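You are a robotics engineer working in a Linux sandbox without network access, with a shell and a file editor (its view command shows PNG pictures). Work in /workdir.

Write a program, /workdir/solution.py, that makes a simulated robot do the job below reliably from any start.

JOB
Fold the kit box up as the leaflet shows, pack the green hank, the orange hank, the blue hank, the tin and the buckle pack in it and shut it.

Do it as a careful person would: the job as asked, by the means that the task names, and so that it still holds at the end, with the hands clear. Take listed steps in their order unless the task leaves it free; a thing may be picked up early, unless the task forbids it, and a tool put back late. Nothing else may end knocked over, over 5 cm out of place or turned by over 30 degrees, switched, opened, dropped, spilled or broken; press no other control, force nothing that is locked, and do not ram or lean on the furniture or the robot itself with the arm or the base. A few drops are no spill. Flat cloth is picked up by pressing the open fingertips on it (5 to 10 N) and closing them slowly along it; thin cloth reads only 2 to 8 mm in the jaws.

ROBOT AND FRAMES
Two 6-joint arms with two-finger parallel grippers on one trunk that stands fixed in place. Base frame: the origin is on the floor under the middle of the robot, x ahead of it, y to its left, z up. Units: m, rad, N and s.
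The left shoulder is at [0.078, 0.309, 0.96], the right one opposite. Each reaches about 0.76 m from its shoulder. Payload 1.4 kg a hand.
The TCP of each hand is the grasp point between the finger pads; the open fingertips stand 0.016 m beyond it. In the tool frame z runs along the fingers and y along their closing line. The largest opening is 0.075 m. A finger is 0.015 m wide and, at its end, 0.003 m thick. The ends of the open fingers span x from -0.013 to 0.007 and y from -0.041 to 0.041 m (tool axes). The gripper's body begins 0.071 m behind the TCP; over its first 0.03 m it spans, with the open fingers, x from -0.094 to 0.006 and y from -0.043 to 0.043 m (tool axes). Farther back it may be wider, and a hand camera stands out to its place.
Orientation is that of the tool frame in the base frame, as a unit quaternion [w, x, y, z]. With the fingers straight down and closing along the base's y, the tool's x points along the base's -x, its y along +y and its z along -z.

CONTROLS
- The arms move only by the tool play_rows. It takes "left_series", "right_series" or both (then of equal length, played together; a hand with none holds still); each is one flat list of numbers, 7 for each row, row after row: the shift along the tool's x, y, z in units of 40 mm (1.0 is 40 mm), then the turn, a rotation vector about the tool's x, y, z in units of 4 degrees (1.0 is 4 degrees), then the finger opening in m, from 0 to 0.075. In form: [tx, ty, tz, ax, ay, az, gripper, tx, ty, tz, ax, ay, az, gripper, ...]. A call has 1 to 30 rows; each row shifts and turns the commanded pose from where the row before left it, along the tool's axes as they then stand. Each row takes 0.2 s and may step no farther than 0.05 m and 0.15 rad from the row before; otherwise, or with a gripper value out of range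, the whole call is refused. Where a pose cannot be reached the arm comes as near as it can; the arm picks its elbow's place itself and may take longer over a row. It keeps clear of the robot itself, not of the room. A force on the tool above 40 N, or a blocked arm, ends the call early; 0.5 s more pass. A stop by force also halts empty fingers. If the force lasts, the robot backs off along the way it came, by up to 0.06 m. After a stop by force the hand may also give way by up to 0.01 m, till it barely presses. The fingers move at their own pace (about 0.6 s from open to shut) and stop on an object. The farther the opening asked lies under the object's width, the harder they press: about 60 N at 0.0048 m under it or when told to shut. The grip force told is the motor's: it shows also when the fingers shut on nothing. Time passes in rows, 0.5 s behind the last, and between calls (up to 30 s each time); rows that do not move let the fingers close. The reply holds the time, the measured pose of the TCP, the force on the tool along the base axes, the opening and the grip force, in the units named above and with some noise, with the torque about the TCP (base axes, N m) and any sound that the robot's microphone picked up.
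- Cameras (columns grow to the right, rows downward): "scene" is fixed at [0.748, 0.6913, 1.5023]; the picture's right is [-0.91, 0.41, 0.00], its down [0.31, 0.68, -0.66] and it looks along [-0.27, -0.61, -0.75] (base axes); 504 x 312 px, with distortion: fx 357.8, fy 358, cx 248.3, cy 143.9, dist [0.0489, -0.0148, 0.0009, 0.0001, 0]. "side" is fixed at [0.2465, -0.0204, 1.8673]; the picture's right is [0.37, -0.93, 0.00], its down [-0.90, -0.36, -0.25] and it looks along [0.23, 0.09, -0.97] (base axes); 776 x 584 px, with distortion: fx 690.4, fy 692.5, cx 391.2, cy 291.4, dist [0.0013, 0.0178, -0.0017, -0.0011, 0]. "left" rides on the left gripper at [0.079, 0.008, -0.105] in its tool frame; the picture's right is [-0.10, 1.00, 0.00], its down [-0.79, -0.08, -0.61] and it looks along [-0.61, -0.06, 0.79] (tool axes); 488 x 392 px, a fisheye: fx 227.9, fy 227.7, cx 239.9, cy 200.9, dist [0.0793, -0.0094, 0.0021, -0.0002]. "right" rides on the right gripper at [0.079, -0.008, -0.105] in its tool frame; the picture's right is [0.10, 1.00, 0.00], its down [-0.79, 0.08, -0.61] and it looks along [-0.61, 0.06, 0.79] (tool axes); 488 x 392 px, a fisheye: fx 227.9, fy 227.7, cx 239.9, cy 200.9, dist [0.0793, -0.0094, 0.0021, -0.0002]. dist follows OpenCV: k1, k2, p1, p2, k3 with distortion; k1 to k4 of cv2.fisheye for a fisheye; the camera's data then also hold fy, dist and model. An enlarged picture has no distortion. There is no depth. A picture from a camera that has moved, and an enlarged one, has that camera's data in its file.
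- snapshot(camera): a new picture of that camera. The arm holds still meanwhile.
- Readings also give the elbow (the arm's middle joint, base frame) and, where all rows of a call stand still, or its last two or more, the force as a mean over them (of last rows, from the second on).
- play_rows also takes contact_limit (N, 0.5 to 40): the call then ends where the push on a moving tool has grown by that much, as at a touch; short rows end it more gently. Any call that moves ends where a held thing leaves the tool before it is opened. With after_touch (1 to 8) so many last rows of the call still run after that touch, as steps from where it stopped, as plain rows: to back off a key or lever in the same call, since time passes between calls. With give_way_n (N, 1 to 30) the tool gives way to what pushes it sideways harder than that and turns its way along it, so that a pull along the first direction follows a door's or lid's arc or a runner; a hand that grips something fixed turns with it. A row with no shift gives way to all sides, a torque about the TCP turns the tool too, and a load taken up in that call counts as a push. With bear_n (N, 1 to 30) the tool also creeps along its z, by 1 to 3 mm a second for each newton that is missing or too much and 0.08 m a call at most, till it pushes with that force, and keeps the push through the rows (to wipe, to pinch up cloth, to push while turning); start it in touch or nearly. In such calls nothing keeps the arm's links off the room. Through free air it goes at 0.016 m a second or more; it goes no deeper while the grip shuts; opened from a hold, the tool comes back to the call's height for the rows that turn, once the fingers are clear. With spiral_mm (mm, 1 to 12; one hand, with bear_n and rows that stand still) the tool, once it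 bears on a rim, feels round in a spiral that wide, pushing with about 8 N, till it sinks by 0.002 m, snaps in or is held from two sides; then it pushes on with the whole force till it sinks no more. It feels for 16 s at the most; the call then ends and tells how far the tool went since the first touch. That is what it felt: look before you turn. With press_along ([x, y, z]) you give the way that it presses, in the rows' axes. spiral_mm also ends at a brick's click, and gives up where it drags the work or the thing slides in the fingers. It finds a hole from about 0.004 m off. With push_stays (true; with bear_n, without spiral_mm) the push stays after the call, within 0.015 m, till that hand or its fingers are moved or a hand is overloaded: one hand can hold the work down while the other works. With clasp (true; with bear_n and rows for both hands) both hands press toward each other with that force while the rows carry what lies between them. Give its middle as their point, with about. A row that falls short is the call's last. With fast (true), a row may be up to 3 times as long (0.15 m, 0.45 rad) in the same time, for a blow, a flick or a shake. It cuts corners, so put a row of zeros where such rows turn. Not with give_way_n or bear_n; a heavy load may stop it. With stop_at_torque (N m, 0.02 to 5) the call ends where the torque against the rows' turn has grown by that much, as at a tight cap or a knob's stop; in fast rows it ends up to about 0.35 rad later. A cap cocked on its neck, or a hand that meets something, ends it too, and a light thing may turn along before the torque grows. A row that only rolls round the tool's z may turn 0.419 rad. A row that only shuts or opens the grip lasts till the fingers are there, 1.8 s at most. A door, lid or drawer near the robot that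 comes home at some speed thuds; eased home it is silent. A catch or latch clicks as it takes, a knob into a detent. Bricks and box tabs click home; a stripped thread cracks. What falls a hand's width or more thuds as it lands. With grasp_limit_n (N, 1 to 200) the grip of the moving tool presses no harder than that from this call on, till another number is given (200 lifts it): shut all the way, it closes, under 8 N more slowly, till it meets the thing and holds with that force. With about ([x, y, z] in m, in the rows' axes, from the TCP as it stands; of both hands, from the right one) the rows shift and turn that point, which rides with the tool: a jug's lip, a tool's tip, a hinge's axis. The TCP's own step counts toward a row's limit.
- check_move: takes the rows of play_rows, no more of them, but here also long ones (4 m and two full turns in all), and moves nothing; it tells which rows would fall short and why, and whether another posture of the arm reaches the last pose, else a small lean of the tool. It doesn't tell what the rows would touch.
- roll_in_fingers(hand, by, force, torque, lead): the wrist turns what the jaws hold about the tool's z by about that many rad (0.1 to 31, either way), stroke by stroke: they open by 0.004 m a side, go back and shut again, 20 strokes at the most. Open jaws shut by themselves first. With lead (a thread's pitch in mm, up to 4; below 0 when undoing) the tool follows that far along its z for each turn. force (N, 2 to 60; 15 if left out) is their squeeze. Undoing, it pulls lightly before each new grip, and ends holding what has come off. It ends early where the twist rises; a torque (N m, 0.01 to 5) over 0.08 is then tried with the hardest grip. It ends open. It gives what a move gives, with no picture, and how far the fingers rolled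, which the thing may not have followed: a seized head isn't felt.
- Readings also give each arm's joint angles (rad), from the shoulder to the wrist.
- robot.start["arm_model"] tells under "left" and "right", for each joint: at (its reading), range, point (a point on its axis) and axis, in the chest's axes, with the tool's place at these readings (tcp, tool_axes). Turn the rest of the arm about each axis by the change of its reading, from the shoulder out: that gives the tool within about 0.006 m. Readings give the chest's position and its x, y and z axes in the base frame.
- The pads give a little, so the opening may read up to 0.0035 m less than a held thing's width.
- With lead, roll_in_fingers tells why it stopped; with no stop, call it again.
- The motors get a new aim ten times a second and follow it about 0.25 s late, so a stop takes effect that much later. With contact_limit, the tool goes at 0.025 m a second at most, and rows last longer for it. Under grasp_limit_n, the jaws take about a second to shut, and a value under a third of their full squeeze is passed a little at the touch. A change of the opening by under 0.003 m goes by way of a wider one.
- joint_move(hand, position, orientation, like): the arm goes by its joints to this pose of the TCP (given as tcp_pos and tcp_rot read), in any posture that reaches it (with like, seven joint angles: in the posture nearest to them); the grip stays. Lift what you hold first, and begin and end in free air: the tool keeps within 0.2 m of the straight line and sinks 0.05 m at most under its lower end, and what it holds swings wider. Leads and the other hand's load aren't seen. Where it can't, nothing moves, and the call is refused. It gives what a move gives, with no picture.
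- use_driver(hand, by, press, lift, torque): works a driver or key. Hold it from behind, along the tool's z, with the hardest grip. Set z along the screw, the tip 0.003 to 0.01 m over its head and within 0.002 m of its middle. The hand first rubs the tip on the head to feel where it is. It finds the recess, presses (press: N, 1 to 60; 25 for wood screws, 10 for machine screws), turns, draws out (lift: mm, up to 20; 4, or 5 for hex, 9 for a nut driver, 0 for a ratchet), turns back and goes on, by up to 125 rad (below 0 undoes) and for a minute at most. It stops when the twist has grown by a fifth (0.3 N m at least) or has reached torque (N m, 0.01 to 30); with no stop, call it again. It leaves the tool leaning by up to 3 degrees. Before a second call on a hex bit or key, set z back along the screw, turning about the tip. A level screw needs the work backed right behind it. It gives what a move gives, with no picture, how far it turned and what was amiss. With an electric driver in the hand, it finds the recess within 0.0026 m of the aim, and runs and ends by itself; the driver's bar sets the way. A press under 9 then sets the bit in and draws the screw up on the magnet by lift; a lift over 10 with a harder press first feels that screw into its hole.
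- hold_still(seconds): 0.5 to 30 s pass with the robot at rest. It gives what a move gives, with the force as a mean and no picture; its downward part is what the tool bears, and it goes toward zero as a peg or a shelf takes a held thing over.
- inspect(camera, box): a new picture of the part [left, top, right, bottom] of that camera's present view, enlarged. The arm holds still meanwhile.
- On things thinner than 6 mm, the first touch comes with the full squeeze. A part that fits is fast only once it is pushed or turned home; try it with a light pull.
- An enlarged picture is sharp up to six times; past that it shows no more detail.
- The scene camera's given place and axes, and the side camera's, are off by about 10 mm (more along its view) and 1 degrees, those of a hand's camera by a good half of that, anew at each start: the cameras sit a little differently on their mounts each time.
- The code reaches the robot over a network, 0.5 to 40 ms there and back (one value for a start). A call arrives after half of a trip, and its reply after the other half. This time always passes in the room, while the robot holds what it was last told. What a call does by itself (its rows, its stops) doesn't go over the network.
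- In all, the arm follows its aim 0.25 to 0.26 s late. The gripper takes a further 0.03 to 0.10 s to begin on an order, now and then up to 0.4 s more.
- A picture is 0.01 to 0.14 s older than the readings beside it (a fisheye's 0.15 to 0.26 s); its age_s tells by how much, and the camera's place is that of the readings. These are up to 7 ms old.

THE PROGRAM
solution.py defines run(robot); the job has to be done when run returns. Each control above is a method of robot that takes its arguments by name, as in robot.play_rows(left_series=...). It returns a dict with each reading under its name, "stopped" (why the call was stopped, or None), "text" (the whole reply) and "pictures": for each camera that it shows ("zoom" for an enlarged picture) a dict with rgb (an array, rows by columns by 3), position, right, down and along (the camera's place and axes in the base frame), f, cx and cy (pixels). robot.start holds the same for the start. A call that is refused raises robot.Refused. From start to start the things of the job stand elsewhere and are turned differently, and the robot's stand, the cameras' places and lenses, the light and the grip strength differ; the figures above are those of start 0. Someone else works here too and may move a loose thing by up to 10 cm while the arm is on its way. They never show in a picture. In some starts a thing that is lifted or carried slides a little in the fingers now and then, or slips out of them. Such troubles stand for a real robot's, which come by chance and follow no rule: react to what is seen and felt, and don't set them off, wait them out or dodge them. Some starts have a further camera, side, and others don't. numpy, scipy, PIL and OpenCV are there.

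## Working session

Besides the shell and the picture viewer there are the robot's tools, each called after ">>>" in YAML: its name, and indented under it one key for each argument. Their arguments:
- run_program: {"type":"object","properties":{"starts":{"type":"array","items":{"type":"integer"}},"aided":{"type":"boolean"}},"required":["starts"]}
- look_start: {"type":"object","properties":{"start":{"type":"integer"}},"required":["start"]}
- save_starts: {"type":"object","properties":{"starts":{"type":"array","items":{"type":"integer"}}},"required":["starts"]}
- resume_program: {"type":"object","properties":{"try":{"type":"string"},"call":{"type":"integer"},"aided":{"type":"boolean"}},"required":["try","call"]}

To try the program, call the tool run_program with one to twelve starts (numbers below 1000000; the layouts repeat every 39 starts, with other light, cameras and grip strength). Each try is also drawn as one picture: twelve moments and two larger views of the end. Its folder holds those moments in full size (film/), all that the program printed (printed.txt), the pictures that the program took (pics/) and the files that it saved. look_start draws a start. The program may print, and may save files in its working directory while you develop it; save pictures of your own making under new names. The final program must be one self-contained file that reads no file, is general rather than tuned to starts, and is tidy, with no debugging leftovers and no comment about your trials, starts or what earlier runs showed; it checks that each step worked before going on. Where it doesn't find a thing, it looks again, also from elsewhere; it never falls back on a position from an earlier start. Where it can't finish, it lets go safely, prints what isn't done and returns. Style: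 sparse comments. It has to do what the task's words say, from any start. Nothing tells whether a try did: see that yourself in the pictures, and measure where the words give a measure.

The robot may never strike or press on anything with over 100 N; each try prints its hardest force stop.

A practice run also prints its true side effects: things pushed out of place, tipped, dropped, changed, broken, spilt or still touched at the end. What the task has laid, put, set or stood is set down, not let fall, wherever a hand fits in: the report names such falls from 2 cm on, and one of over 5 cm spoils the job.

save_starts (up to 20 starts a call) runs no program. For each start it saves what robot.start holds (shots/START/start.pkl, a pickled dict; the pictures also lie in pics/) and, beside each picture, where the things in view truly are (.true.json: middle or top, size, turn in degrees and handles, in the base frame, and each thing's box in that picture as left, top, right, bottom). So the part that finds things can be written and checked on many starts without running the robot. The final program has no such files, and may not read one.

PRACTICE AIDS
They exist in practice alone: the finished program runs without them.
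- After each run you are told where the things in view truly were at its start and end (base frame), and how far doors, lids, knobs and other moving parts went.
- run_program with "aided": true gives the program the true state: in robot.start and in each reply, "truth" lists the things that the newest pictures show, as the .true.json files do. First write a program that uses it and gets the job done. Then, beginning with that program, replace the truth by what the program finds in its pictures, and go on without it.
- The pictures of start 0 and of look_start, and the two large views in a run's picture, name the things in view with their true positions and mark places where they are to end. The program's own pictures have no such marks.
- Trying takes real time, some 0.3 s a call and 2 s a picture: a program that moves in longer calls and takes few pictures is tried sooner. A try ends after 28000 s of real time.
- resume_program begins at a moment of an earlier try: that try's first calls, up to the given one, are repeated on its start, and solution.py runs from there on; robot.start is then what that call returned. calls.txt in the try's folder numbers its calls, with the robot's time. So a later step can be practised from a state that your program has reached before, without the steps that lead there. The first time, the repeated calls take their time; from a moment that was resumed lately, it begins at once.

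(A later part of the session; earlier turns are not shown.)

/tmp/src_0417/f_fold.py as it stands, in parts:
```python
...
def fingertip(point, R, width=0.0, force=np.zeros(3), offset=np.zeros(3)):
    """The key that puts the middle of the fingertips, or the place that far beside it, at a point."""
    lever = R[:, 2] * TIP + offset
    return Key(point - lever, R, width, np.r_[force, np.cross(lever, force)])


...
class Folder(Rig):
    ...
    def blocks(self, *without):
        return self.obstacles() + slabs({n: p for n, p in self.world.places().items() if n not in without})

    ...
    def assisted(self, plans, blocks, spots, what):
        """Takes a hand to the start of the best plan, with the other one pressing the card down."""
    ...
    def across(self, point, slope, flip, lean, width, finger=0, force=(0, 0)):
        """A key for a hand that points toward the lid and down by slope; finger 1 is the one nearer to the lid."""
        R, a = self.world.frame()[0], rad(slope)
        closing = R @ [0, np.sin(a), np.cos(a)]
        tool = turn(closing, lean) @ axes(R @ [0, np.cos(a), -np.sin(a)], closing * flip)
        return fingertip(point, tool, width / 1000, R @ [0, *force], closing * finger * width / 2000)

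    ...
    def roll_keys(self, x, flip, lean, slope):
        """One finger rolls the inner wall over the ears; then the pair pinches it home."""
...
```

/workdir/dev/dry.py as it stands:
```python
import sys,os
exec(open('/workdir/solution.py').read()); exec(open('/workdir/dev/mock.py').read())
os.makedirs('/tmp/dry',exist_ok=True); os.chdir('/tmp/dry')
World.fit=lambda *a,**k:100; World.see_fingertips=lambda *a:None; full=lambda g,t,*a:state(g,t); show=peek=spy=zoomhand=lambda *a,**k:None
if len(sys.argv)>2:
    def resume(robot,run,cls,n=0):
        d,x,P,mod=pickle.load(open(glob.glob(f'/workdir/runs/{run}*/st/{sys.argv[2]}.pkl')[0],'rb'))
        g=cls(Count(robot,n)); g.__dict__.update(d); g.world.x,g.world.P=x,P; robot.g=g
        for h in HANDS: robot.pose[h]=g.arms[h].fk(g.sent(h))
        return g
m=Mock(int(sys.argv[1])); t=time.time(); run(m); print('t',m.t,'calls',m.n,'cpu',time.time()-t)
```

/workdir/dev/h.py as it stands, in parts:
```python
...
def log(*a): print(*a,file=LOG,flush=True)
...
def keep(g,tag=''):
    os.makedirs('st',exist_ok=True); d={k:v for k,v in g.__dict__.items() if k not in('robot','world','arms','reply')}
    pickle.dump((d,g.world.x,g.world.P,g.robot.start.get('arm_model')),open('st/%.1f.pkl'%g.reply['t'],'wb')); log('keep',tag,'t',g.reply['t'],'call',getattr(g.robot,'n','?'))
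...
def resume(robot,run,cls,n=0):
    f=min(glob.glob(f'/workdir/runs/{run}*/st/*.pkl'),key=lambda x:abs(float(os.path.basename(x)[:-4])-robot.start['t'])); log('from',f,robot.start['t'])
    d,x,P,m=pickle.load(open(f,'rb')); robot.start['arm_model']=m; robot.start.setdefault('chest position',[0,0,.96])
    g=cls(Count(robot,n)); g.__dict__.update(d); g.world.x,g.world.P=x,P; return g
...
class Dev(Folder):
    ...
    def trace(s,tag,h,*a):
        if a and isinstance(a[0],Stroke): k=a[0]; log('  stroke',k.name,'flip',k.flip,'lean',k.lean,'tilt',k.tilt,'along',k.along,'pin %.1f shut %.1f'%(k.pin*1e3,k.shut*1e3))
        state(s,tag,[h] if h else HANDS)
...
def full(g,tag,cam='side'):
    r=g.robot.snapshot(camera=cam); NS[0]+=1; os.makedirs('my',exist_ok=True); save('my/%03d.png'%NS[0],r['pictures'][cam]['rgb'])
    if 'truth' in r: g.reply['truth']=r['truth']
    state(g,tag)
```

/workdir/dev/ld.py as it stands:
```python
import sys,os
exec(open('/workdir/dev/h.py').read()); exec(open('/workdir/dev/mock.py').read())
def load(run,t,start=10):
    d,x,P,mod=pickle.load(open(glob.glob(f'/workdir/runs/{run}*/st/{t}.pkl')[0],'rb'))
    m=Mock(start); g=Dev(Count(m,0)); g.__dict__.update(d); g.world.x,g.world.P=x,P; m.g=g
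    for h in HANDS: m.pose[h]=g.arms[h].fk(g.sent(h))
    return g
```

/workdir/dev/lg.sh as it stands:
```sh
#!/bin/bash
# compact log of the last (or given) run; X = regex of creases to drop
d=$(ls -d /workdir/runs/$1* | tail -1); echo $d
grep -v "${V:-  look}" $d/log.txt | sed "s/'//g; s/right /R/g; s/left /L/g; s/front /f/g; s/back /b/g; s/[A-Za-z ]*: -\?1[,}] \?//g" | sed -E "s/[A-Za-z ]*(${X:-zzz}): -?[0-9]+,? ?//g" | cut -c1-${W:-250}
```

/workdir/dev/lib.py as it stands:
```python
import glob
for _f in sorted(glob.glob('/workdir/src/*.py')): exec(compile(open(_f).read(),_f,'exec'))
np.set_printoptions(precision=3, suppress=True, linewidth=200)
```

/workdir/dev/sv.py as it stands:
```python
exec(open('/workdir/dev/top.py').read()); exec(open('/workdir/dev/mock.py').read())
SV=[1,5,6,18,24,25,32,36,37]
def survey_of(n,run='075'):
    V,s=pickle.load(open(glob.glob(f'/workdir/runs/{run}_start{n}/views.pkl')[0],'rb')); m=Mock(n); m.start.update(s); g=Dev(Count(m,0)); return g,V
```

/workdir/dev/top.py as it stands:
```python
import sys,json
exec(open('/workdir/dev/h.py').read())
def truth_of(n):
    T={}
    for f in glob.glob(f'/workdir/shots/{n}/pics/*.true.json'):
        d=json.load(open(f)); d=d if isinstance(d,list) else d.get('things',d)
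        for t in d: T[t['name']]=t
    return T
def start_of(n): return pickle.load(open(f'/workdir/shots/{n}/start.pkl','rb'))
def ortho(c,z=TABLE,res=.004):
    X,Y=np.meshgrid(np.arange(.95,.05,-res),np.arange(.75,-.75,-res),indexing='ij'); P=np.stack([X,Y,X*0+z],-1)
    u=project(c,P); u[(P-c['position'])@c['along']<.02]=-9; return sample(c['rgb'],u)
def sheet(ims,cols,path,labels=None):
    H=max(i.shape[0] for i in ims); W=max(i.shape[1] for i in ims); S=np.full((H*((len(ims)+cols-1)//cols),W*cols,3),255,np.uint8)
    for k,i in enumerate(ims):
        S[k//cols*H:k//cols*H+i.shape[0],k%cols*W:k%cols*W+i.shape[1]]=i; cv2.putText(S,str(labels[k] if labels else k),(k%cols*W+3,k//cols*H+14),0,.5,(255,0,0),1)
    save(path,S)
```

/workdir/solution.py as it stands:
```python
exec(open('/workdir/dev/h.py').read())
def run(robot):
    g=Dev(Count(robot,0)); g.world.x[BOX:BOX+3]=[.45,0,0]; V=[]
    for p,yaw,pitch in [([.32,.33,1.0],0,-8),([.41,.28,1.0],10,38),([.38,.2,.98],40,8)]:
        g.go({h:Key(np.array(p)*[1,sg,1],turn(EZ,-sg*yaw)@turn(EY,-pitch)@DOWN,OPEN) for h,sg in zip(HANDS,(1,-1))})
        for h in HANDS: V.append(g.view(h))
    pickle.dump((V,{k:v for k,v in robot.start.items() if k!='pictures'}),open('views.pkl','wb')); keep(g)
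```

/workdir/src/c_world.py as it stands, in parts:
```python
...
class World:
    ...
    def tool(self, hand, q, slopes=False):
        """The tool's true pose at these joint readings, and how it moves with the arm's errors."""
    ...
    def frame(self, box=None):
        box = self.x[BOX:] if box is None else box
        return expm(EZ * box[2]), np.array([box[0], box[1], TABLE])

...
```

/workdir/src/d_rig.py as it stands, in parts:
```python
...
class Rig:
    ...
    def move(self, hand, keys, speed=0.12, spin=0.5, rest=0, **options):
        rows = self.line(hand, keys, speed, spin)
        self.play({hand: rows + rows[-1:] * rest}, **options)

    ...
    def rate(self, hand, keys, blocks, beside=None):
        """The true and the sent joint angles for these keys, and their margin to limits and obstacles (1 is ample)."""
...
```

```bash
cd /workdir; sed -i '/if 0: print(axis/d' src/c_x_scene.py; ls runs/042_start10 runs/051_start10; for r in 042 045 046 047 048 049 050 051; do echo "== $r"; X='ear|side|wall: 9|wall: 8' W=210 V='  look\|^from' dev/lg.sh $r | tail -n +2 | tail -14; done
```

```text
runs/042_start10:
calls.txt
film.png
log.txt
my
printed.txt
solution.py
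st

runs/051_start10:
calls.txt
film
film.png
log.txt
my
pics
printed.txt
solution.py
st
== 042
318 roll R tip -1 -82 84 | miss 1 -10 -2 | F -10 -6 1 | w 53.8 g 0 {inner wall: 32, wall top: 9,fwall: 90,} [(0.427, -0.032, -6.0, 0)]
319 roll R tip 1 -70 67 | miss -1 -9 5 | F -8 -4 4 | w 62.0 g 0 {inner wall: 53, wall top: 16, fwall: 90,} [(0.427, -0.032, -6.0, 0)]
320 roll R tip 1 -74 57 | miss -1 -2 -2 | F -8 -4 14 | w 72.4 g 2 {wall top: 10, inner wall: 73, fwall: 91,} [(0.427, -0.032, -6.0, 0)]
321 roll R tip 1 -76 52 | miss -1 -4 -12 | F -5 -0 18 | w 72.2 g 3 {wall top: 8, inner wall: 83, fwall: 91,} [(0.427, -0.032, -6.0, 0)]
322 roll R tip 1 -78 52 | miss -1 -7 -20 | F -2 5 16 | w 66.8 g 3 {wall top: 9, inner wall: 90, fwall: 88,} [(0.427, -0.032, -6.0, 0)]
325 pinch R tip 0 -75 44 | miss -0 -3 -18 | F -3 -4 12 | w 18.7 g 52 {wall top: 17, inner wall: 118, fwall: 90,} [(0.427, -0.032, -6.0, 0)]
329 deep R tip -1 -77 37 | miss 1 -1 -27 | F 8 2 16 | w 13.3 g 44 {wall top: 36, inner wall: 124, fwall: 90,} [(0.427, -0.032, -6.0, 0)]
keep deep t 328.9 call 158
331 press R tip -1 -79 32 | miss 1 2 -24 | F 1 -2 28 | w 8.2 g 46 {wall top: 55, inner wall: 123, fwall: 91,} [(0.427, -0.032, -6.0, 0)]
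333 light R tip -1 -79 33 | miss 1 2 -25 | F 2 -1 19 | w 8.6 g 16 {wall top: 58, inner wall: 120, fwall: 90,} [(0.427, -0.032, -6.0, 0)]
0.7 (-80, array([[-0.711, -0.232,  0.663],
       [-0.589,  0.711, -0.383],
       [-0.383, -0.663, -0.643]]))
an arm fell short of its aim
== 045
-13 0.3 -65 [-0.    -0.5   -0.866] [-0.5   -0.75   0.433] every row is in reach
-13 0.3 -85 [-0.    -0.5   -0.866] [-0.866 -0.433  0.25 ] Lhand would fall short: row 1, 2 (row 1: the arm would meet the other arm; short by 0.017 m and 0.035 rad; another posture of the arm reaches the last p
-15 0.5 -65 [-0.    -0.766 -0.643] [-1.  0.  0.] Lhand would fall short: row 1 (row 1: the arm would meet the other arm; short by 0.022 m and 0.052 rad; another posture of the arm reaches the last pose)
-16 0.3 -65 [ 0.433 -0.25  -0.866] [-0.5   -0.866  0.   ] Lhand would fall short: row 1, 2 (row 1: the arm would meet the other arm; short by 0.011 m and 0.035 rad; no clear posture reaches the last pose from h
-18 0.6 -65 [ 0.433 -0.75  -0.5  ] [-0.25   0.433 -0.866] every row is in reach
-19 0.5 -65 [ 0.663 -0.383 -0.643] [-0.711 -0.589 -0.383] Lhand would fall short: row 2 (row 2: the arm would meet the robots body; short by 0.199 m and 0.611 rad; no clear posture reaches the last pose from he
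-20 0.5 65 [-0.    -0.766 -0.643] [-1.  0.  0.] Lhand would fall short: row 1 (row 1: the arm would meet the other arm; short by 0.064 m and 0.14 rad; another posture of the arm reaches the last pose)
-22 0.4 -85 [-0.321 -0.557 -0.766] [-0.383 -0.663  0.643] Lhand would fall short: row 1, 2 (row 1: the arm would meet the other arm; short by 0.03 m and 0.105 rad; another posture of the arm reaches the last po
-23 0.4 -65 [ 0.321 -0.557 -0.766] [-0.383  0.663 -0.643] Lhand would fall short: row 1, 2 (row 1: the arm would meet the other arm; short by 0.065 m and 0.157 rad; another posture of the arm reaches the last p
345 over L tip 84 -78 64 | miss 1 0 0 | F 3 -2 -2 | w 0.0 g 19 R tip 1 -80 31 | miss -1 1 -0 | F 1 -0 6 | w 8.3 g 16 {wall top: 59, inner wall: 120, fwall: 90,} [(0.426, -0.032, -6.0, 0)]
keep over t 344.6 call 181
346 top 8 L tip 82 -77 54 | miss 3 -1 2 | F -0 -2 9 | w 0.0 g 18 R tip 1 -80 31 | miss -1 1 -0 | F 1 -0 5 | w 8.3 g 16 {wall top: 60, inner wall: 120, fwall: 90,} [(0.426, -0.032, -6.0, 0)]
348 top 16 L tip 80 -77 49 | miss 5 -1 7 | F 3 -2 16 | w 0.0 g 19 R tip 1 -80 31 | miss -1 1 -0 | F 2 -0 4 | w 8.3 g 16 {wall top: 60, inner wall: 119, fwall: 90,} [(0.426, -0.032, -6.0, 0)]
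stopped in row 5 (Lhand): the arm was blocked; the commanded pose is now the measured one
== 046
346 top 8 L tip 80 -78 54 | miss 5 -1 2 | F -4 1 11 | w 0.1 g 19 R tip 2 -80 31 | miss -2 1 -0 | F 2 0 6 | w 8.5 g 16 {wall top: 60, inner wall: 120, fwall: 90,} [(0.426, -0.032, -6.0, 0)]
348 top 15 L tip 79 -78 50 | miss 6 -1 6 | F 1 -1 15 | w 0.1 g 19 R tip 2 -80 31 | miss -2 1 -0 | F 2 1 7 | w 8.5 g 16 {wall top: 60, inner wall: 119, fwall: 90,} [(0.426, -0.032, -6.0, 0)]
351 grip 9 L tip 79 -78 49 | miss 6 -1 7 | F 1 -1 16 | w 0.1 g 19 R tip 0 -80 28 | miss -0 1 1 | F 3 1 15 | w 9.0 g 13 {wall top: 67, inner wall: 113, fwall: 90,} [(0.426, -0.032, -6.0, 0)]
353 grip 6 L tip 78 -75 41 | miss 7 -4 15 | F -1 1 16 | w 0.1 g 19 R tip -2 -81 22 | miss 2 2 7 | F 2 0 11 | w 9.6 g 7 {inner wall: 104, fwall: 90, wall top: 76,} [(0.426, -0.032, -6.0, 0)]
356 grip 4 L tip 78 -75 41 | miss 7 -4 15 | F -2 2 16 | w 0.1 g 19 R tip -2 -81 22 | miss 2 2 7 | F 3 1 11 | w 9.6 g 8 {inner wall: 104, fwall: 90, wall top: 76,} [(0.426, -0.032, -6.0, 0)]
357 top 18 L tip 77 -74 39 | miss 8 -5 16 | F 5 -0 16 | w 0.1 g 18 R tip -2 -81 22 | miss 2 2 7 | F 3 0 10 | w 9.6 g 7 {inner wall: 104, fwall: 90, wall top: 76,} [(0.426, -0.032, -6.0, 0)]
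360 open L tip 77 -75 40 | miss 8 -4 16 | F 4 -1 16 | w 0.1 g 19 R tip -8 -85 19 | miss 8 6 10 | F -0 -1 -3 | w 20.3 g 0 {fwall: 90, inner wall: 107, wall top: 72,} [(0.425, -0.033, -6.0, 0)]
== 047
Rjoints allow a turn about the tools z of: [1.571, -2.618]
chest position: [0.0, 0.0001, 0.9602]
chest axes: [[1.0, 0.0, 0.0001], [0.0, 1.0, -0.0001], [-0.0001, 0.0001, 1.0]]
378 off L tip -115 345 214 | miss 4 -2 0 | F 3 -1 1 | w 0.1 g 19 R tip 53 -80 123 | miss 3 2 2 | F -1 0 -2 | w 10.8 g 4 {fwall: 90, inner wall: 120,wall top: 59,} [(0.503, -0.04, -6.0, 5)]
382 press -56 L tip -115 345 214 | miss 4 -2 0 | F 3 0 1 | w 0.1 g 18 R tip -101 -114 10 | miss 45 36 45 | F 0 1 3 | w 10.8 g 5 {fwall: 90, inner wall: 120, wall top: 60,} [(0.349, -0.055, -6.0, 2)]
08
right_grip_force: 4.8
right_joint angles: [0.621, 0.543, 0.0, 2.037, 0.541, 1.754, 0.665]
right_elbow: [0.1851, -0.208, 1.1863]
Rjoints allow a turn about the tools z of: [1.396, -2.793]
chest position: [0.0001, 0.0001, 0.9602]
chest axes: [[1.0, 0.0, 0.0], [0.0, 1.0, 0.0], [0.0, 0.0, 1.0]]
384 off L tip -116 345 214 | miss 4 -2 0 | F 2 -2 1 | w 0.1 g 18 R tip -59 -83 121 | miss 3 5 4 | F 0 1 -3 | w 8.8 g 34 {fwall: 90, inner wall: 120, wall top: 60,} [(0.392, -0.03, -6.0, 4)]
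keep  t 384.2 call 199
== 048
roll R(-55, 1, -28, 55) 2.6855350308667516 1.5313683642000848 (75, array([[-0.5  , -0.866, -0.   ],
       [-0.75 ,  0.433, -0.5  ],
       [ 0.433, -0.25 , -0.866]]), 23.25)
an arm fell short of its aim
== 049
roll R(-55, 1, -28, 55) 2.6855350308667516 1.5313683642000848 (75, array([[-0.5  , -0.866, -0.   ],
       [-0.75 ,  0.433, -0.5  ],
       [ 0.433, -0.25 , -0.866]]), 23.25)
324 roll R tip -55 -78 88 | miss -0 -13 -6 | F -3 -4 -0 | w 54.1 g 0 {inner wall: 33,wall top: 9,fwall: 90,} [(0.427, -0.032, -6.0, 0)]
325 roll R tip -58 -69 73 | miss 3 -10 -0 | F -2 -3 4 | w 62.2 g 0 {inner wall: 50, wall top: 14, fwall: 90,} [(0.427, -0.032, -6.0, 0)]
327 roll R tip -61 -73 56 | miss 6 -4 -2 | F -1 -1 15 | w 72.6 g 2 {wall top: 8, inner wall: 77, fwall: 91,} [(0.427, -0.032, -6.0, 0)]
WHY ["Rhand out of reach, approached as far as the arm can: row 2 (row 2: the arm would meet the robots body; short by 0.018 m and 0.105 rad)"]
an arm fell short of its aim
== 050
WHY [Lhand out of reach, approached as far as the arm can: row 7 (row 7: the arm would meet the other arm; short by 0.017 m and 0.0 rad)]
an arm fell short of its aim
== 051
keep  t 367.8 call 195
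0.11722836479158191
374 press 0 18 R tip -4 -76 53 | miss 4 -1 4 | F 3 1 20 | w 0.1 g 24 heard: click, click {wall top: 80, inner wall: 99, fwall: 90,} [(0.425, -0.033, -6.0, 0)]
376 off R tip -1 -78 128 | miss 1 0 -1 | F -1 0 -1 | w 0.1 g 24 {wall top: 80, inner wall: 99, fwall: 90,} [(0.425, -0.033, -6.0, 0)]
0.11722836479158191
382 press 0 27 R tip -6 -77 50 | miss 6 0 7 | F -1 0 27 | w 0.1 g 24 {wall top: 84, inner wall: 95, fwall: 90,} [(0.425, -0.033, -6.0, 0)]
385 off R tip -0 -77 128 | miss 0 0 -1 | F 0 1 -1 | w 0.1 g 24 {wall top: 85, inner wall: 95, fwall: 90,} [(0.425, -0.033, -6.0, 0)]
0.11722836479158191
390 press 56 27 R tip 49 -77 49 | miss 7 0 8 | F -1 -1 26 | w 0.1 g 24 {wall top: 87, inner wall: 93, fwall: 90,} [(0.425, -0.033, -6.0, 0)]
393 off R tip 55 -79 130 | miss 1 2 -3 | F -1 -0 -2 | w 0.1 g 24 {wall top: 87, inner wall: 92, fwall: 90,} [(0.425, -0.033, -6.0, 0)]
0.11722836479158191
400 press -56 27 R tip -61 -79 51 | miss 5 2 6 | F 0 0 28 | w 0.1 g 24 {wall top: 88, inner wall: 92, fwall: 90,} [(0.425, -0.033, -6.0, 0)]
402 off R tip -58 -79 127 | miss 2 2 -0 | F -0 0 -2 | w 0.1 g 24 {wall top: 88, inner wall: 92, fwall: 90,} [(0.425, -0.033, -6.0, 0)]
keep  t 402.2 call 216
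```

```bash
cd /workdir; for r in 042 046 051; do echo "== $r"; cat runs/${r}_start10/solution.py; done; X='ear|side|wall: 9|wall: 8' W=210 V='  look\|^from' dev/lg.sh 047 | cut -c1-200 | head -12; cat runs/047_start10/solution.py
```

```text
== 042
exec(open('/workdir/dev/h.py').read())
def run(robot):
    g=resume(robot,'039',Dev,149)
    try:
      h,pinch=g.roll_front(); keep(g,'deep')
      g.move(h,[pinch(8,0,18)],rest=3); state(g,'press',[h])
      g.move(h,[pinch(8,0,10)],rest=4,grasp_limit_n=14); state(g,'light',[h])
      o=other(h); g.let_go(o)
      def keys(x,R): 
          k=fingertip(g.at(x,-76.5,58),R,0.,-EZ*24); return [raised(k,.03),k]
      plans=[Plan(lean/100+abs(abs(x)-60)/100,o,partial(keys,x,upright(yaw,lean,turn(EZ,way)@EX))) for x in (-80,-60,60,80) for lean in (20,30,40,50) for way in range(0,360,30) for yaw in range(0,360,30)]
      p=g.choose(plans,g.blocks(*FRONT),'top',np.array([[g.aim[h]],[g.sent(h)]])); K=p.keys(); log(p.cost,p.keys.args)
      for n,a in zip(FRONT,(90,62,118)): g.world.expect(n,a,3)
      for n in ('left side','right side'): g.world.expect(n,88,2)
      g.go({o:K[0]}); g.look(o); K=p.keys(); g.move(o,[raised(K[1],.006)],rest=1); g.settle(o); state(g,'over'); keep(g,'over')
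      for F in (8,16,24,30):
          g.move(o,[fingertip(g.at(p.keys.args[0],-76.5,56),K[1].R,0.,-EZ*F)],rest=3); state(g,'top %d'%F)
      zoomhand(g,h,(130,120,370,330))
    except Trouble as e: log(e)
== 046
exec(open('/workdir/dev/h.py').read())
def run(robot):
    g=resume(robot,'045',Dev,181); h='right'; o='left'
    def key(F,lean=-15): return g.across(g.at(0,-79,29),90,1,lean,0,0,(0,-F))
    R=g.world.tool(o,g.aim[o])[1]
    def top(F): g.move(o,[fingertip(g.at(85,-79,56),R,0.,-EZ*F)],rest=3); state(g,'top %d'%F)
    try:
      top(8); top(15)
      zoomhand(g,o,(170,170,330,290))
      for G in (9,6,4):
          g.move(h,[key(16)],rest=10,grasp_limit_n=G); state(g,'grip %d'%G)
      top(18)
      zoomhand(g,o,(170,170,330,290))
      g.move(h,[key(0)._replace(width=.02)]*3,rest=3); state(g,'open')
    except Trouble as e: log(e)
== 051
exec(open('/workdir/dev/h.py').read())
def run(robot):
    d,x,P,m=pickle.load(open('/workdir/runs/045_start10/st/344.6.pkl','rb'))
    g=resume(robot,'045',Dev,190); h='right'; o='left'; real=g.robot; g.robot=Null(real)
    def key(F,lean=-15): return g.across(g.at(0,-79,29),90,1,lean,0,0,(0,-F))
    R=g.world.tool(o,g.aim[o])[1]
    def top(F): g.move(o,[fingertip(g.at(85,-79,56),R,0.,-EZ*F)],rest=3)
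    top(8); top(15)
    for G in (9,6,4): g.move(h,[key(16)],rest=10,grasp_limit_n=G)
    top(18)
    g.move(h,[key(0)._replace(width=.02)]*3,rest=3)
    g.robot=real
    try:
      g.let_go(h); g.go({h:raised(key(0,-15),.08)._replace(p=key(0).p+[-.03,-.06,.12])}); state(g,'h off')
      g.let_go(o); state(g,'off'); g.go({o:g.parked(o)}); g.world.loosen(.003,1); g.look(h); keep(g)
      for x,F in ((0,18),(0,27),(56,27),(-56,27)):
        p=g.choose([p for p in g.ridge_plans([x]) if p.hand==h],g.blocks(*FRONT),'x'); k=p.keys()[1]; k=fingertip(g.at(x,-77,57),k.R,0.,-EZ*F); log(p.cost)
        g.go({h:raised(k,.03)}); g.move(h,[raised(k,.006)],rest=1); g.settle(h)
        if F<20: zoomhand(g,h,(170,170,330,290))
        g.move(h,[raised(k,0),k],rest=4); state(g,'press %d %d'%(x,F),[h])
        g.let_go(h); state(g,'off',[h])
      keep(g)
    except Trouble as e: log(e)
/workdir/runs/047_start10
348 grip 9 16 L tip 84 -77 64 | miss 1 -0 0 | F -1 0 0 | w 0.1 g 19 R tip -0 -80 29 | miss 0 1 0 | F -1 -1 16 | w 8.7 g 11 {wall top: 60, inner wall: 119, fwall: 90,} [(0.426, -0.032, -6.0, 0)]
p_force: 11.0
right_joint angles: [0.527, 0.623, 0.0, 1.792, 0.473, 1.752, 0.564]
right_elbow: [0.212, -0.2148, 1.1755]
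Rjoints allow a turn about the tools z of: [1.396, -1.047]
chest position: [0.0, 0.0001, 0.9602]
chest axes: [[1.0, 0.0, 0.0002], [0.0, 1.0, -0.0001], [-0.0002, 0.0001, 1.0]]
350 grip 6 16 L tip 84 -77 64 | miss 1 -0 -0 | F -2 -1 -1 | w 0.1 g 19 R tip -3 -81 20 | miss 3 2 9 | F 2 2 10 | w 9.0 g 6 {inner wall: 119, fwall: 90, wall top: 60,} [(0.426, -0.033, -6.0, 0)]
ip_force: 6.5
right_joint angles: [0.529, 0.641, 0.0, 1.805, 0.452, 1.751, 0.567]
right_elbow: [0.2152, -0.212, 1.1718]
exec(open('/workdir/dev/h.py').read())
def run(robot):
    g=resume(robot,'045',Dev,181); h='right'; o='left'
    def key(F,lean=-15): return g.across(g.at(0,-79,29),90,1,lean,0,0,(0,-F))
    R=g.world.tool(o,g.aim[o])[1]
    def top(F): g.move(o,[fingertip(g.at(85,-79,56),R,0.,-EZ*F)],rest=3); state(g,'top %d'%F)
    try:
      for G,F in ((9,16),(6,16),(6,22),(4,22)):
          g.move(h,[key(F)],rest=10,grasp_limit_n=G); state(g,'grip %d %d'%(G,F)); log(g.reply['text'][-300:])
      g.move(h,[key(8)],rest=0)
      g.move(h,[key(0)._replace(width=.03)]*3,rest=3); state(g,'open')
      g.let_go(h); state(g,'off'); g.look(h)
      g.go({o:g.parked(o)})
      for x in (0,56,-56):
        Rr=key(0).R
        g.go({h:fingertip(g.at(x,-78,90),Rr)})
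        g.move(h,[fingertip(g.at(x,-78,58),Rr),fingertip(g.at(x,-78,55),Rr,0.,-EZ*25)],rest=4); state(g,'press %d'%x); log(g.reply['text'][-300:])
        g.let_go(h); state(g,'off')
      keep(g)
    except Trouble as e: log(e)
```

```bash
cd /workdir
ls runs/039_start10/st runs/045_start10/st; cat > /tmp/a.py <<'E'
exec(open('/workdir/dev/ld.py').read())
g=load('045','344.6'); B=g.world.frame()[0]
for h in HANDS: print(h,(B.T@g.world.tool(h,g.aim[h])[1]).T.round(2).tolist())
for box in [(.36,-.03,0),(.39,-.03,0),(.42,-.03,0),(.45,-.03,0),(.42,-.03,-.15),(.42,-.03,.15),(.42,-.09,0),(.42,.03,0)]:
    g.world.x[BOX:BOX+3]=box; out=[]
    for h in HANDS:
      for flip in (1,-1):
        for lean in (-28,-22,22,28):
            k=g.across(g.at(0,-78,25),90,flip,lean,10); s=np.sign(B[:,0]@-k.R[:,0])
            if k.R[2,0]<0: continue
            k=g.across(g.at(-s*60,-78,25),90,flip,lean,10,0,(0,-22)); Q,m=g.rate(h,[k],[])
            if m>0: out.append((h[0],flip,lean,int(-s*60),round(float(m),2),deg(Q[1,0]).round().tolist() if box==(.42,-.03,0) else ''))
    print(box,out)
E
python3 /tmp/a.py
```

```text
runs/039_start10/st:
270.2.pkl
294.6.pkl
312.5.pkl

runs/045_start10/st:
344.6.pkl
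left [[-1.0, -0.09, -0.0], [-0.05, 0.5, -0.87], [0.08, -0.86, -0.5]]
right [[-0.97, -0.0, -0.26], [-0.0, 1.0, -0.0], [0.26, 0.0, -0.97]]
(0.36, -0.03, 0) [('r', 1, 22, -60, 1.0, ''), ('r', 1, 28, -60, 1.0, '')]
(0.39, -0.03, 0) [('r', 1, 22, -60, 1.0, ''), ('r', 1, 28, -60, 1.0, '')]
(0.42, -0.03, 0) [('r', 1, 22, -60, 1.0, [25.0, 65.0, 69.0, 55.0, 89.0, 21.0]), ('r', 1, 28, -60, 0.62, [24.0, 72.0, 58.0, 62.0, 87.0, 20.0])]
(0.45, -0.03, 0) [('r', 1, 22, -60, 0.74, '')]
(0.42, -0.03, -0.15) [('r', 1, 22, -60, 1.0, ''), ('r', 1, 28, -60, 1.0, '')]
(0.42, -0.03, 0.15) [('r', 1, 22, -60, 1.0, ''), ('r', 1, 28, -60, 0.05, '')]
(0.42, -0.09, 0) [('r', 1, 22, -60, 1.0, ''), ('r', 1, 28, -60, 1.0, '')]
(0.42, 0.03, 0) [('r', 1, 22, -60, 0.86, '')]
```

```bash
cd /workdir; cat > solution.py <<'E'
exec(open('/workdir/dev/h.py').read())
class D(Dev):
    def heel(s,x,flip,lean,width,force,z=57):
        R=s.across(s.at(0,0,0),90,flip,lean,0).R; off=R@mm([-94,0,-87]); B=s.world.frame()[0]
        return fingertip(s.at(x+(B.T@off)[0]*1e3,-78,z),R,width/1e3,-EZ*force,off)
    def roll(s):
        def keys(x,flip,lean,slope): return s.roll_keys(x,flip,lean,slope)+[s.heel(x,flip,24,10,22)]
        plans=[Plan(0,'right',partial(keys,-55,1,lean,slope)) for lean in (0,15) for slope in (55,65)]
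        spots = [(x, y) for y in (25, 45, 65) for x in (0, -45, 45)]
        plan=s.assisted(plans,s.blocks(*FRONT),spots,'front'); hand,K=plan.hand,plan.keys()[:-1]; log(plan.keys.args); x,flip,lean,_=plan.keys.args
        s.move(hand,K[1:],.06,grasp_limit_n=200); s.trace('roll',hand)
        pinch=partial(s.pinch_key,x,flip,lean)
        s.move(hand,[pinch(45,10),pinch(30,8),pinch(0,8)],rest=5); s.trace('pinch',hand)
        keep(s)
        for w,F,rest in ((26,10,3),(0,12,5),(18,16,3),(0,20,5)):
            s.move(hand,[s.heel(x,flip,24,w,F)],rest=rest); s.trace('heel %d %d'%(w,F),hand)
        full(s,'pic','scene'); keep(s)
        for w,F in ((12,22),(12,28)):
            s.move(hand,[s.heel(x,flip,24,w,F)],rest=5); s.trace('heel %d %d'%(w,F),hand)
        s.move(hand,[s.heel(x,flip,24,25,0),s.heel(x,flip,24,25,0,120)],rest=3); s.trace('off',hand)
def run(robot):
    g=resume(robot,'039',D,149)
    try: g.roll()
    except Trouble as e: log(e)
E
python3 dev/dry.py 10 312.5 | cut -c1-160
```

```text
  look 0 left 100.00 {'front wall': 34, 'wall top': 4, 'inner wall': 28, 'left side': 75, 'left front ear': 86, 'left back ear': 84, 'right side': 74, 'right fr
  look 0 right 100.00 {'front wall': 34, 'wall top': 4, 'inner wall': 28, 'left side': 75, 'left front ear': 86, 'left back ear': 84, 'right side': 74, 'right f
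(-55, 1, 15, 65)
11 roll R tip -55 -85 32 | miss -0 0 0 | F 0 0 0 | w 66.0 g 0 
13 pinch R tip -55 -78 28 | miss 0 -0 -0 | F 0 0 0 | w 0.0 g 0 
keep  t 13.100000000000001 call 156
15 heel 26 10 R tip -55 -78 16 | miss -0 0 0 | F 0 0 0 | w 26.0 g 0 
16 heel 0 12 R tip -55 -78 16 | miss -0 0 0 | F 0 0 0 | w 0.0 g 0 
18 heel 18 16 R tip -55 -78 16 | miss -0 0 0 | F 0 0 0 | w 18.0 g 0 
19 heel 0 20 R tip -55 -78 16 | miss -0 0 0 | F 0 0 0 | w 0.0 g 0 
19 pic L tip 0 25 3 | miss 0 0 -0 | F 0 0 0 | w 0.0 g 0 R tip -55 -78 16 | miss -0 0 0 | F 0 0 0 | w 0.0 g 0 
keep  t 19.3 call 160
21 heel 12 22 R tip -55 -78 16 | miss -0 0 0 | F 0 0 0 | w 12.0 g 0 
23 heel 12 28 R tip -55 -78 16 | miss -0 0 0 | F 0 0 0 | w 12.0 g 0 
26 off R tip -55 -78 79 | miss -0 -0 0 | F 0 0 0 | w 25.0 g 0 
t 25.799999999999997 calls 12 cpu 2.0067427158355713
```

>>> resume_program:
  try: "039_start10"
  call: 149
  aided: true

```text
start 10: the program ran to its end; ended at 338 s after 14 calls; force stops 1, the hardest at 41 N; side effects: kit inner is still touched; picture: runs/076_start10/film.png
truly, at the start (base frame, m): kit box middle [0.41, -0.068, 0.741], turned 4.0 degrees; green hank middle [0.61, -0.254, 0.75], turned 169.0 degrees; kit box inside top [0.41, -0.066, 0.743], turned 4.0 degrees; orange hank middle [0.394, -0.451, 0.75], turned 175.0 degrees; blue hank middle [0.473, 0.386, 0.75], turned 14.0 degrees; tin middle [0.353, -0.39, 0.749], turned 160.0 degrees; buckle pack middle [0.289, 0.377, 0.749], turned -29.0 degrees; cord end fuser plug middle [0.28, 0.553, 0.83], turned 180.0 degrees; kit box left front ear middle [0.29, -0.185, 0.741], turned to -0.0 degrees (shut 90.0, open 0.0); kit box inner wall middle [0.422, -0.235, 0.741], turned to -0.0 degrees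 (shut 90.0, open 0.0); kit box wall top middle [0.42, -0.206, 0.741], turned to -0.0 degrees (shut 90.0, open 0.0); top right parts cabinet drawer middle [0.495, 0.665, 0.904], slid to 0.0 (shut 0.0, open 0.125); kit box front wall middle [0.418, -0.176, 0.741], turned to -0.0 degrees (shut 90.0, open 0.0); middle right parts cabinet drawer middle [0.495, 0.665, 0.84], slid to 0.0 (shut 0.0, open 0.125); kit box left side middle [0.282, -0.078, 0.741], turned to 0.0 degrees (shut 90.0, open 0.0); cord end fuser cord middle [0.279, 0.641, 0.76]
truly, at the end (base frame, m): kit box middle [0.423, -0.025, 0.741], turned -8.0 degrees; green hank middle [0.61, -0.254, 0.75], turned 169.0 degrees; kit box inside top [0.423, -0.024, 0.743], turned -8.0 degrees; orange hank middle [0.394, -0.451, 0.75], turned 175.0 degrees; blue hank middle [0.473, 0.386, 0.75], turned 14.0 degrees; tin middle [0.353, -0.39, 0.749], turned 160.0 degrees; buckle pack middle [0.289, 0.377, 0.749], turned -29.0 degrees; kit box inner wall middle [0.414, -0.087, 0.812], turned to 60.6 degrees (shut 90.0, open 0.0); kit box left front ear middle [0.335, -0.093, 0.773], turned to 88.3 degrees (shut 90.0, open 0.0); kit box wall top middle [0.411, -0.111, 0.798], turned to 10.4 degrees (shut 90.0, open 0.0); kit box front wall middle [0.411, -0.109, 0.768], turned to 84.5 degrees (shut 90.0, open 0.0); kit box back wall middle [0.438, 0.082, 0.741], turned to -0.0 degrees (shut 90.0, open 0.0); kit box right back ear middle [0.508, 0.044, 0.771], turned to 85.0 degrees (shut 90.0, open 0.0); kit box left back ear middle [0.357, 0.064, 0.773], turned to 88.7 degrees (shut 90.0, open 0.0); kit box right side middle [0.525, -0.04, 0.768], turned to 84.8 degrees (shut 90.0, open 0.0); kit box left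 side middle [0.317, -0.01, 0.768], turned to 79.3 degrees (shut 90.0, open 0.0)
truly, parts that move: kit box left front ear turns from 90 (shut) to 0 (open) degrees: -0 at the start, -0.4 to 171.1 on the way, 88.3 at the end; kit box inner wall turns from 90 (shut) to 0 (open) degrees: -0 at the start, -0.1 to 85.5 on the way, 60.6 at the end; kit box wall top turns from 90 (shut) to 0 (open) degrees: -0 at the start, -0.4 to 18.3 on the way, 10.4 at the end; top right parts cabinet drawer slides from 0 (shut) to 125 (open) mm: 0 at the start, 0 to 0 on the way, 0 at the end; kit box front wall turns from 90 (shut) to 0 (open) degrees: -0 at the start, -1.8 to 91.4 on the way, 84.5 at the end; middle right parts cabinet drawer slides from 0 (shut) to 125 (open) mm: 0 at the start, 0 to 0 on the way, 0 at the end; kit box left side turns from 90 (shut) to 0 (open) degrees: 0 at the start, 0 to 86.3 on the way, 79.3 at the end; kit box lid flap turns from 90 (shut) to 0 (open) degrees: 0 at the start, 0 to 0.4 on the way, 0.4 at the end
```

```bash
cd /workdir; X='back ear|bear' W=260 dev/lg.sh; ls runs/076_start10 runs/076_start10/film | head -30
```

```text
/workdir/runs/076_start10
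from /workdir/runs/039_start10/st/312.5.pkl 312.6
(-55, 1, 15, 65)
326 roll R tip -55 -81 58 | miss -0 -4 -26 | F -1 4 21 | w 66.5 g 3 {Lfear: 89, wall top: 7, inner wall: 86, fwall: 87,Rside: 86, Lside: 77} [(0.427, -0.032, -6.0, 0)]
328 pinch R tip -56 -74 61 | miss 1 -4 -33 | F 2 -2 22 | w 0.0 g 37 {Lfear: 94, wall top: 13, inner wall: 72, fwall: 91,Rside: 86, Lside: 79} [(0.427, -0.03, -6.0, 0)]
keep  t 328.3 call 156
330 heel 26 10 R tip -58 -82 59 | miss 3 4 -44 | F 5 -5 24 | w 26.1 g 0 {wall top: 18, Lfear: 96, inner wall: 75, fwall: 91,Rside: 85, Lside: 79} [(0.427, -0.03, -6.0, 0)]
332 heel 0 12 R tip -60 -74 60 | miss 5 -4 -44 | F 9 -2 25 | w 0.0 g 40 {wall top: 14, Lfear: 92, inner wall: 73, fwall: 91,Rside: 85, Lside: 79} [(0.427, -0.03, -6.0, 0)]
333 heel 18 16 R tip -61 -72 60 | miss 6 -6 -44 | F 9 -1 30 | w 17.5 g 0 {wall top: 16, inner wall: 75, Lfear: 88, fwall: 85,Rside: 85, Lside: 79} [(0.427, -0.03, -6.0, 0)]
335 heel 0 20 R tip -64 -74 56 | miss 9 -4 -40 | F 9 -2 31 | w 0.0 g 41 {Lfear: 95, wall top: 18, inner wall: 70, fwall: 91,Lside: 79, Rside: 85} [(0.426, -0.03, -6.0, 0)]
335 pic L tip -5 28 -2 | miss 5 -3 5 | F 1 -1 19 | w 0.0 g 19 R tip -64 -74 56 | miss 9 -4 -40 | F 9 -2 31 | w 0.0 g 41 {Lfear: 95, wall top: 18, inner wall: 70, fwall: 91,Lside: 79, Rside: 85} [(0.426, -0.03, -6.0, 0)]
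keep  t 334.6 call 161
336 heel 12 22 R tip -65 -72 56 | miss 10 -6 -41 | F 10 -2 32 | w 11.7 g 0 {Lfear: 89, wall top: 18, inner wall: 72, fwall: 87,Lside: 79, Rside: 85} [(0.426, -0.03, -6.0, 0)]
WHY [the hardest at 41 N, stopped in row 4 (Rhand): the force on the tool passed its limit at 41 N (the readings are from after the stop); the commanded pose is now the measured one]
stopped in row 4 (Rhand): the force on the tool passed its limit at 41 N (the readings are from after the stop); the commanded pose is now the measured one
runs/076_start10:
calls.txt
film
film.png
log.txt
my
pics
printed.txt
solution.py
st

runs/076_start10/film:
00_0s.png
01_19s.png
02_43s.png
03_61s.png
04_80s.png
05_109s.png
06_130s.png
07_177s.png
08_210s.png
09_248s.png
10_315s.png
11_338s.png
```

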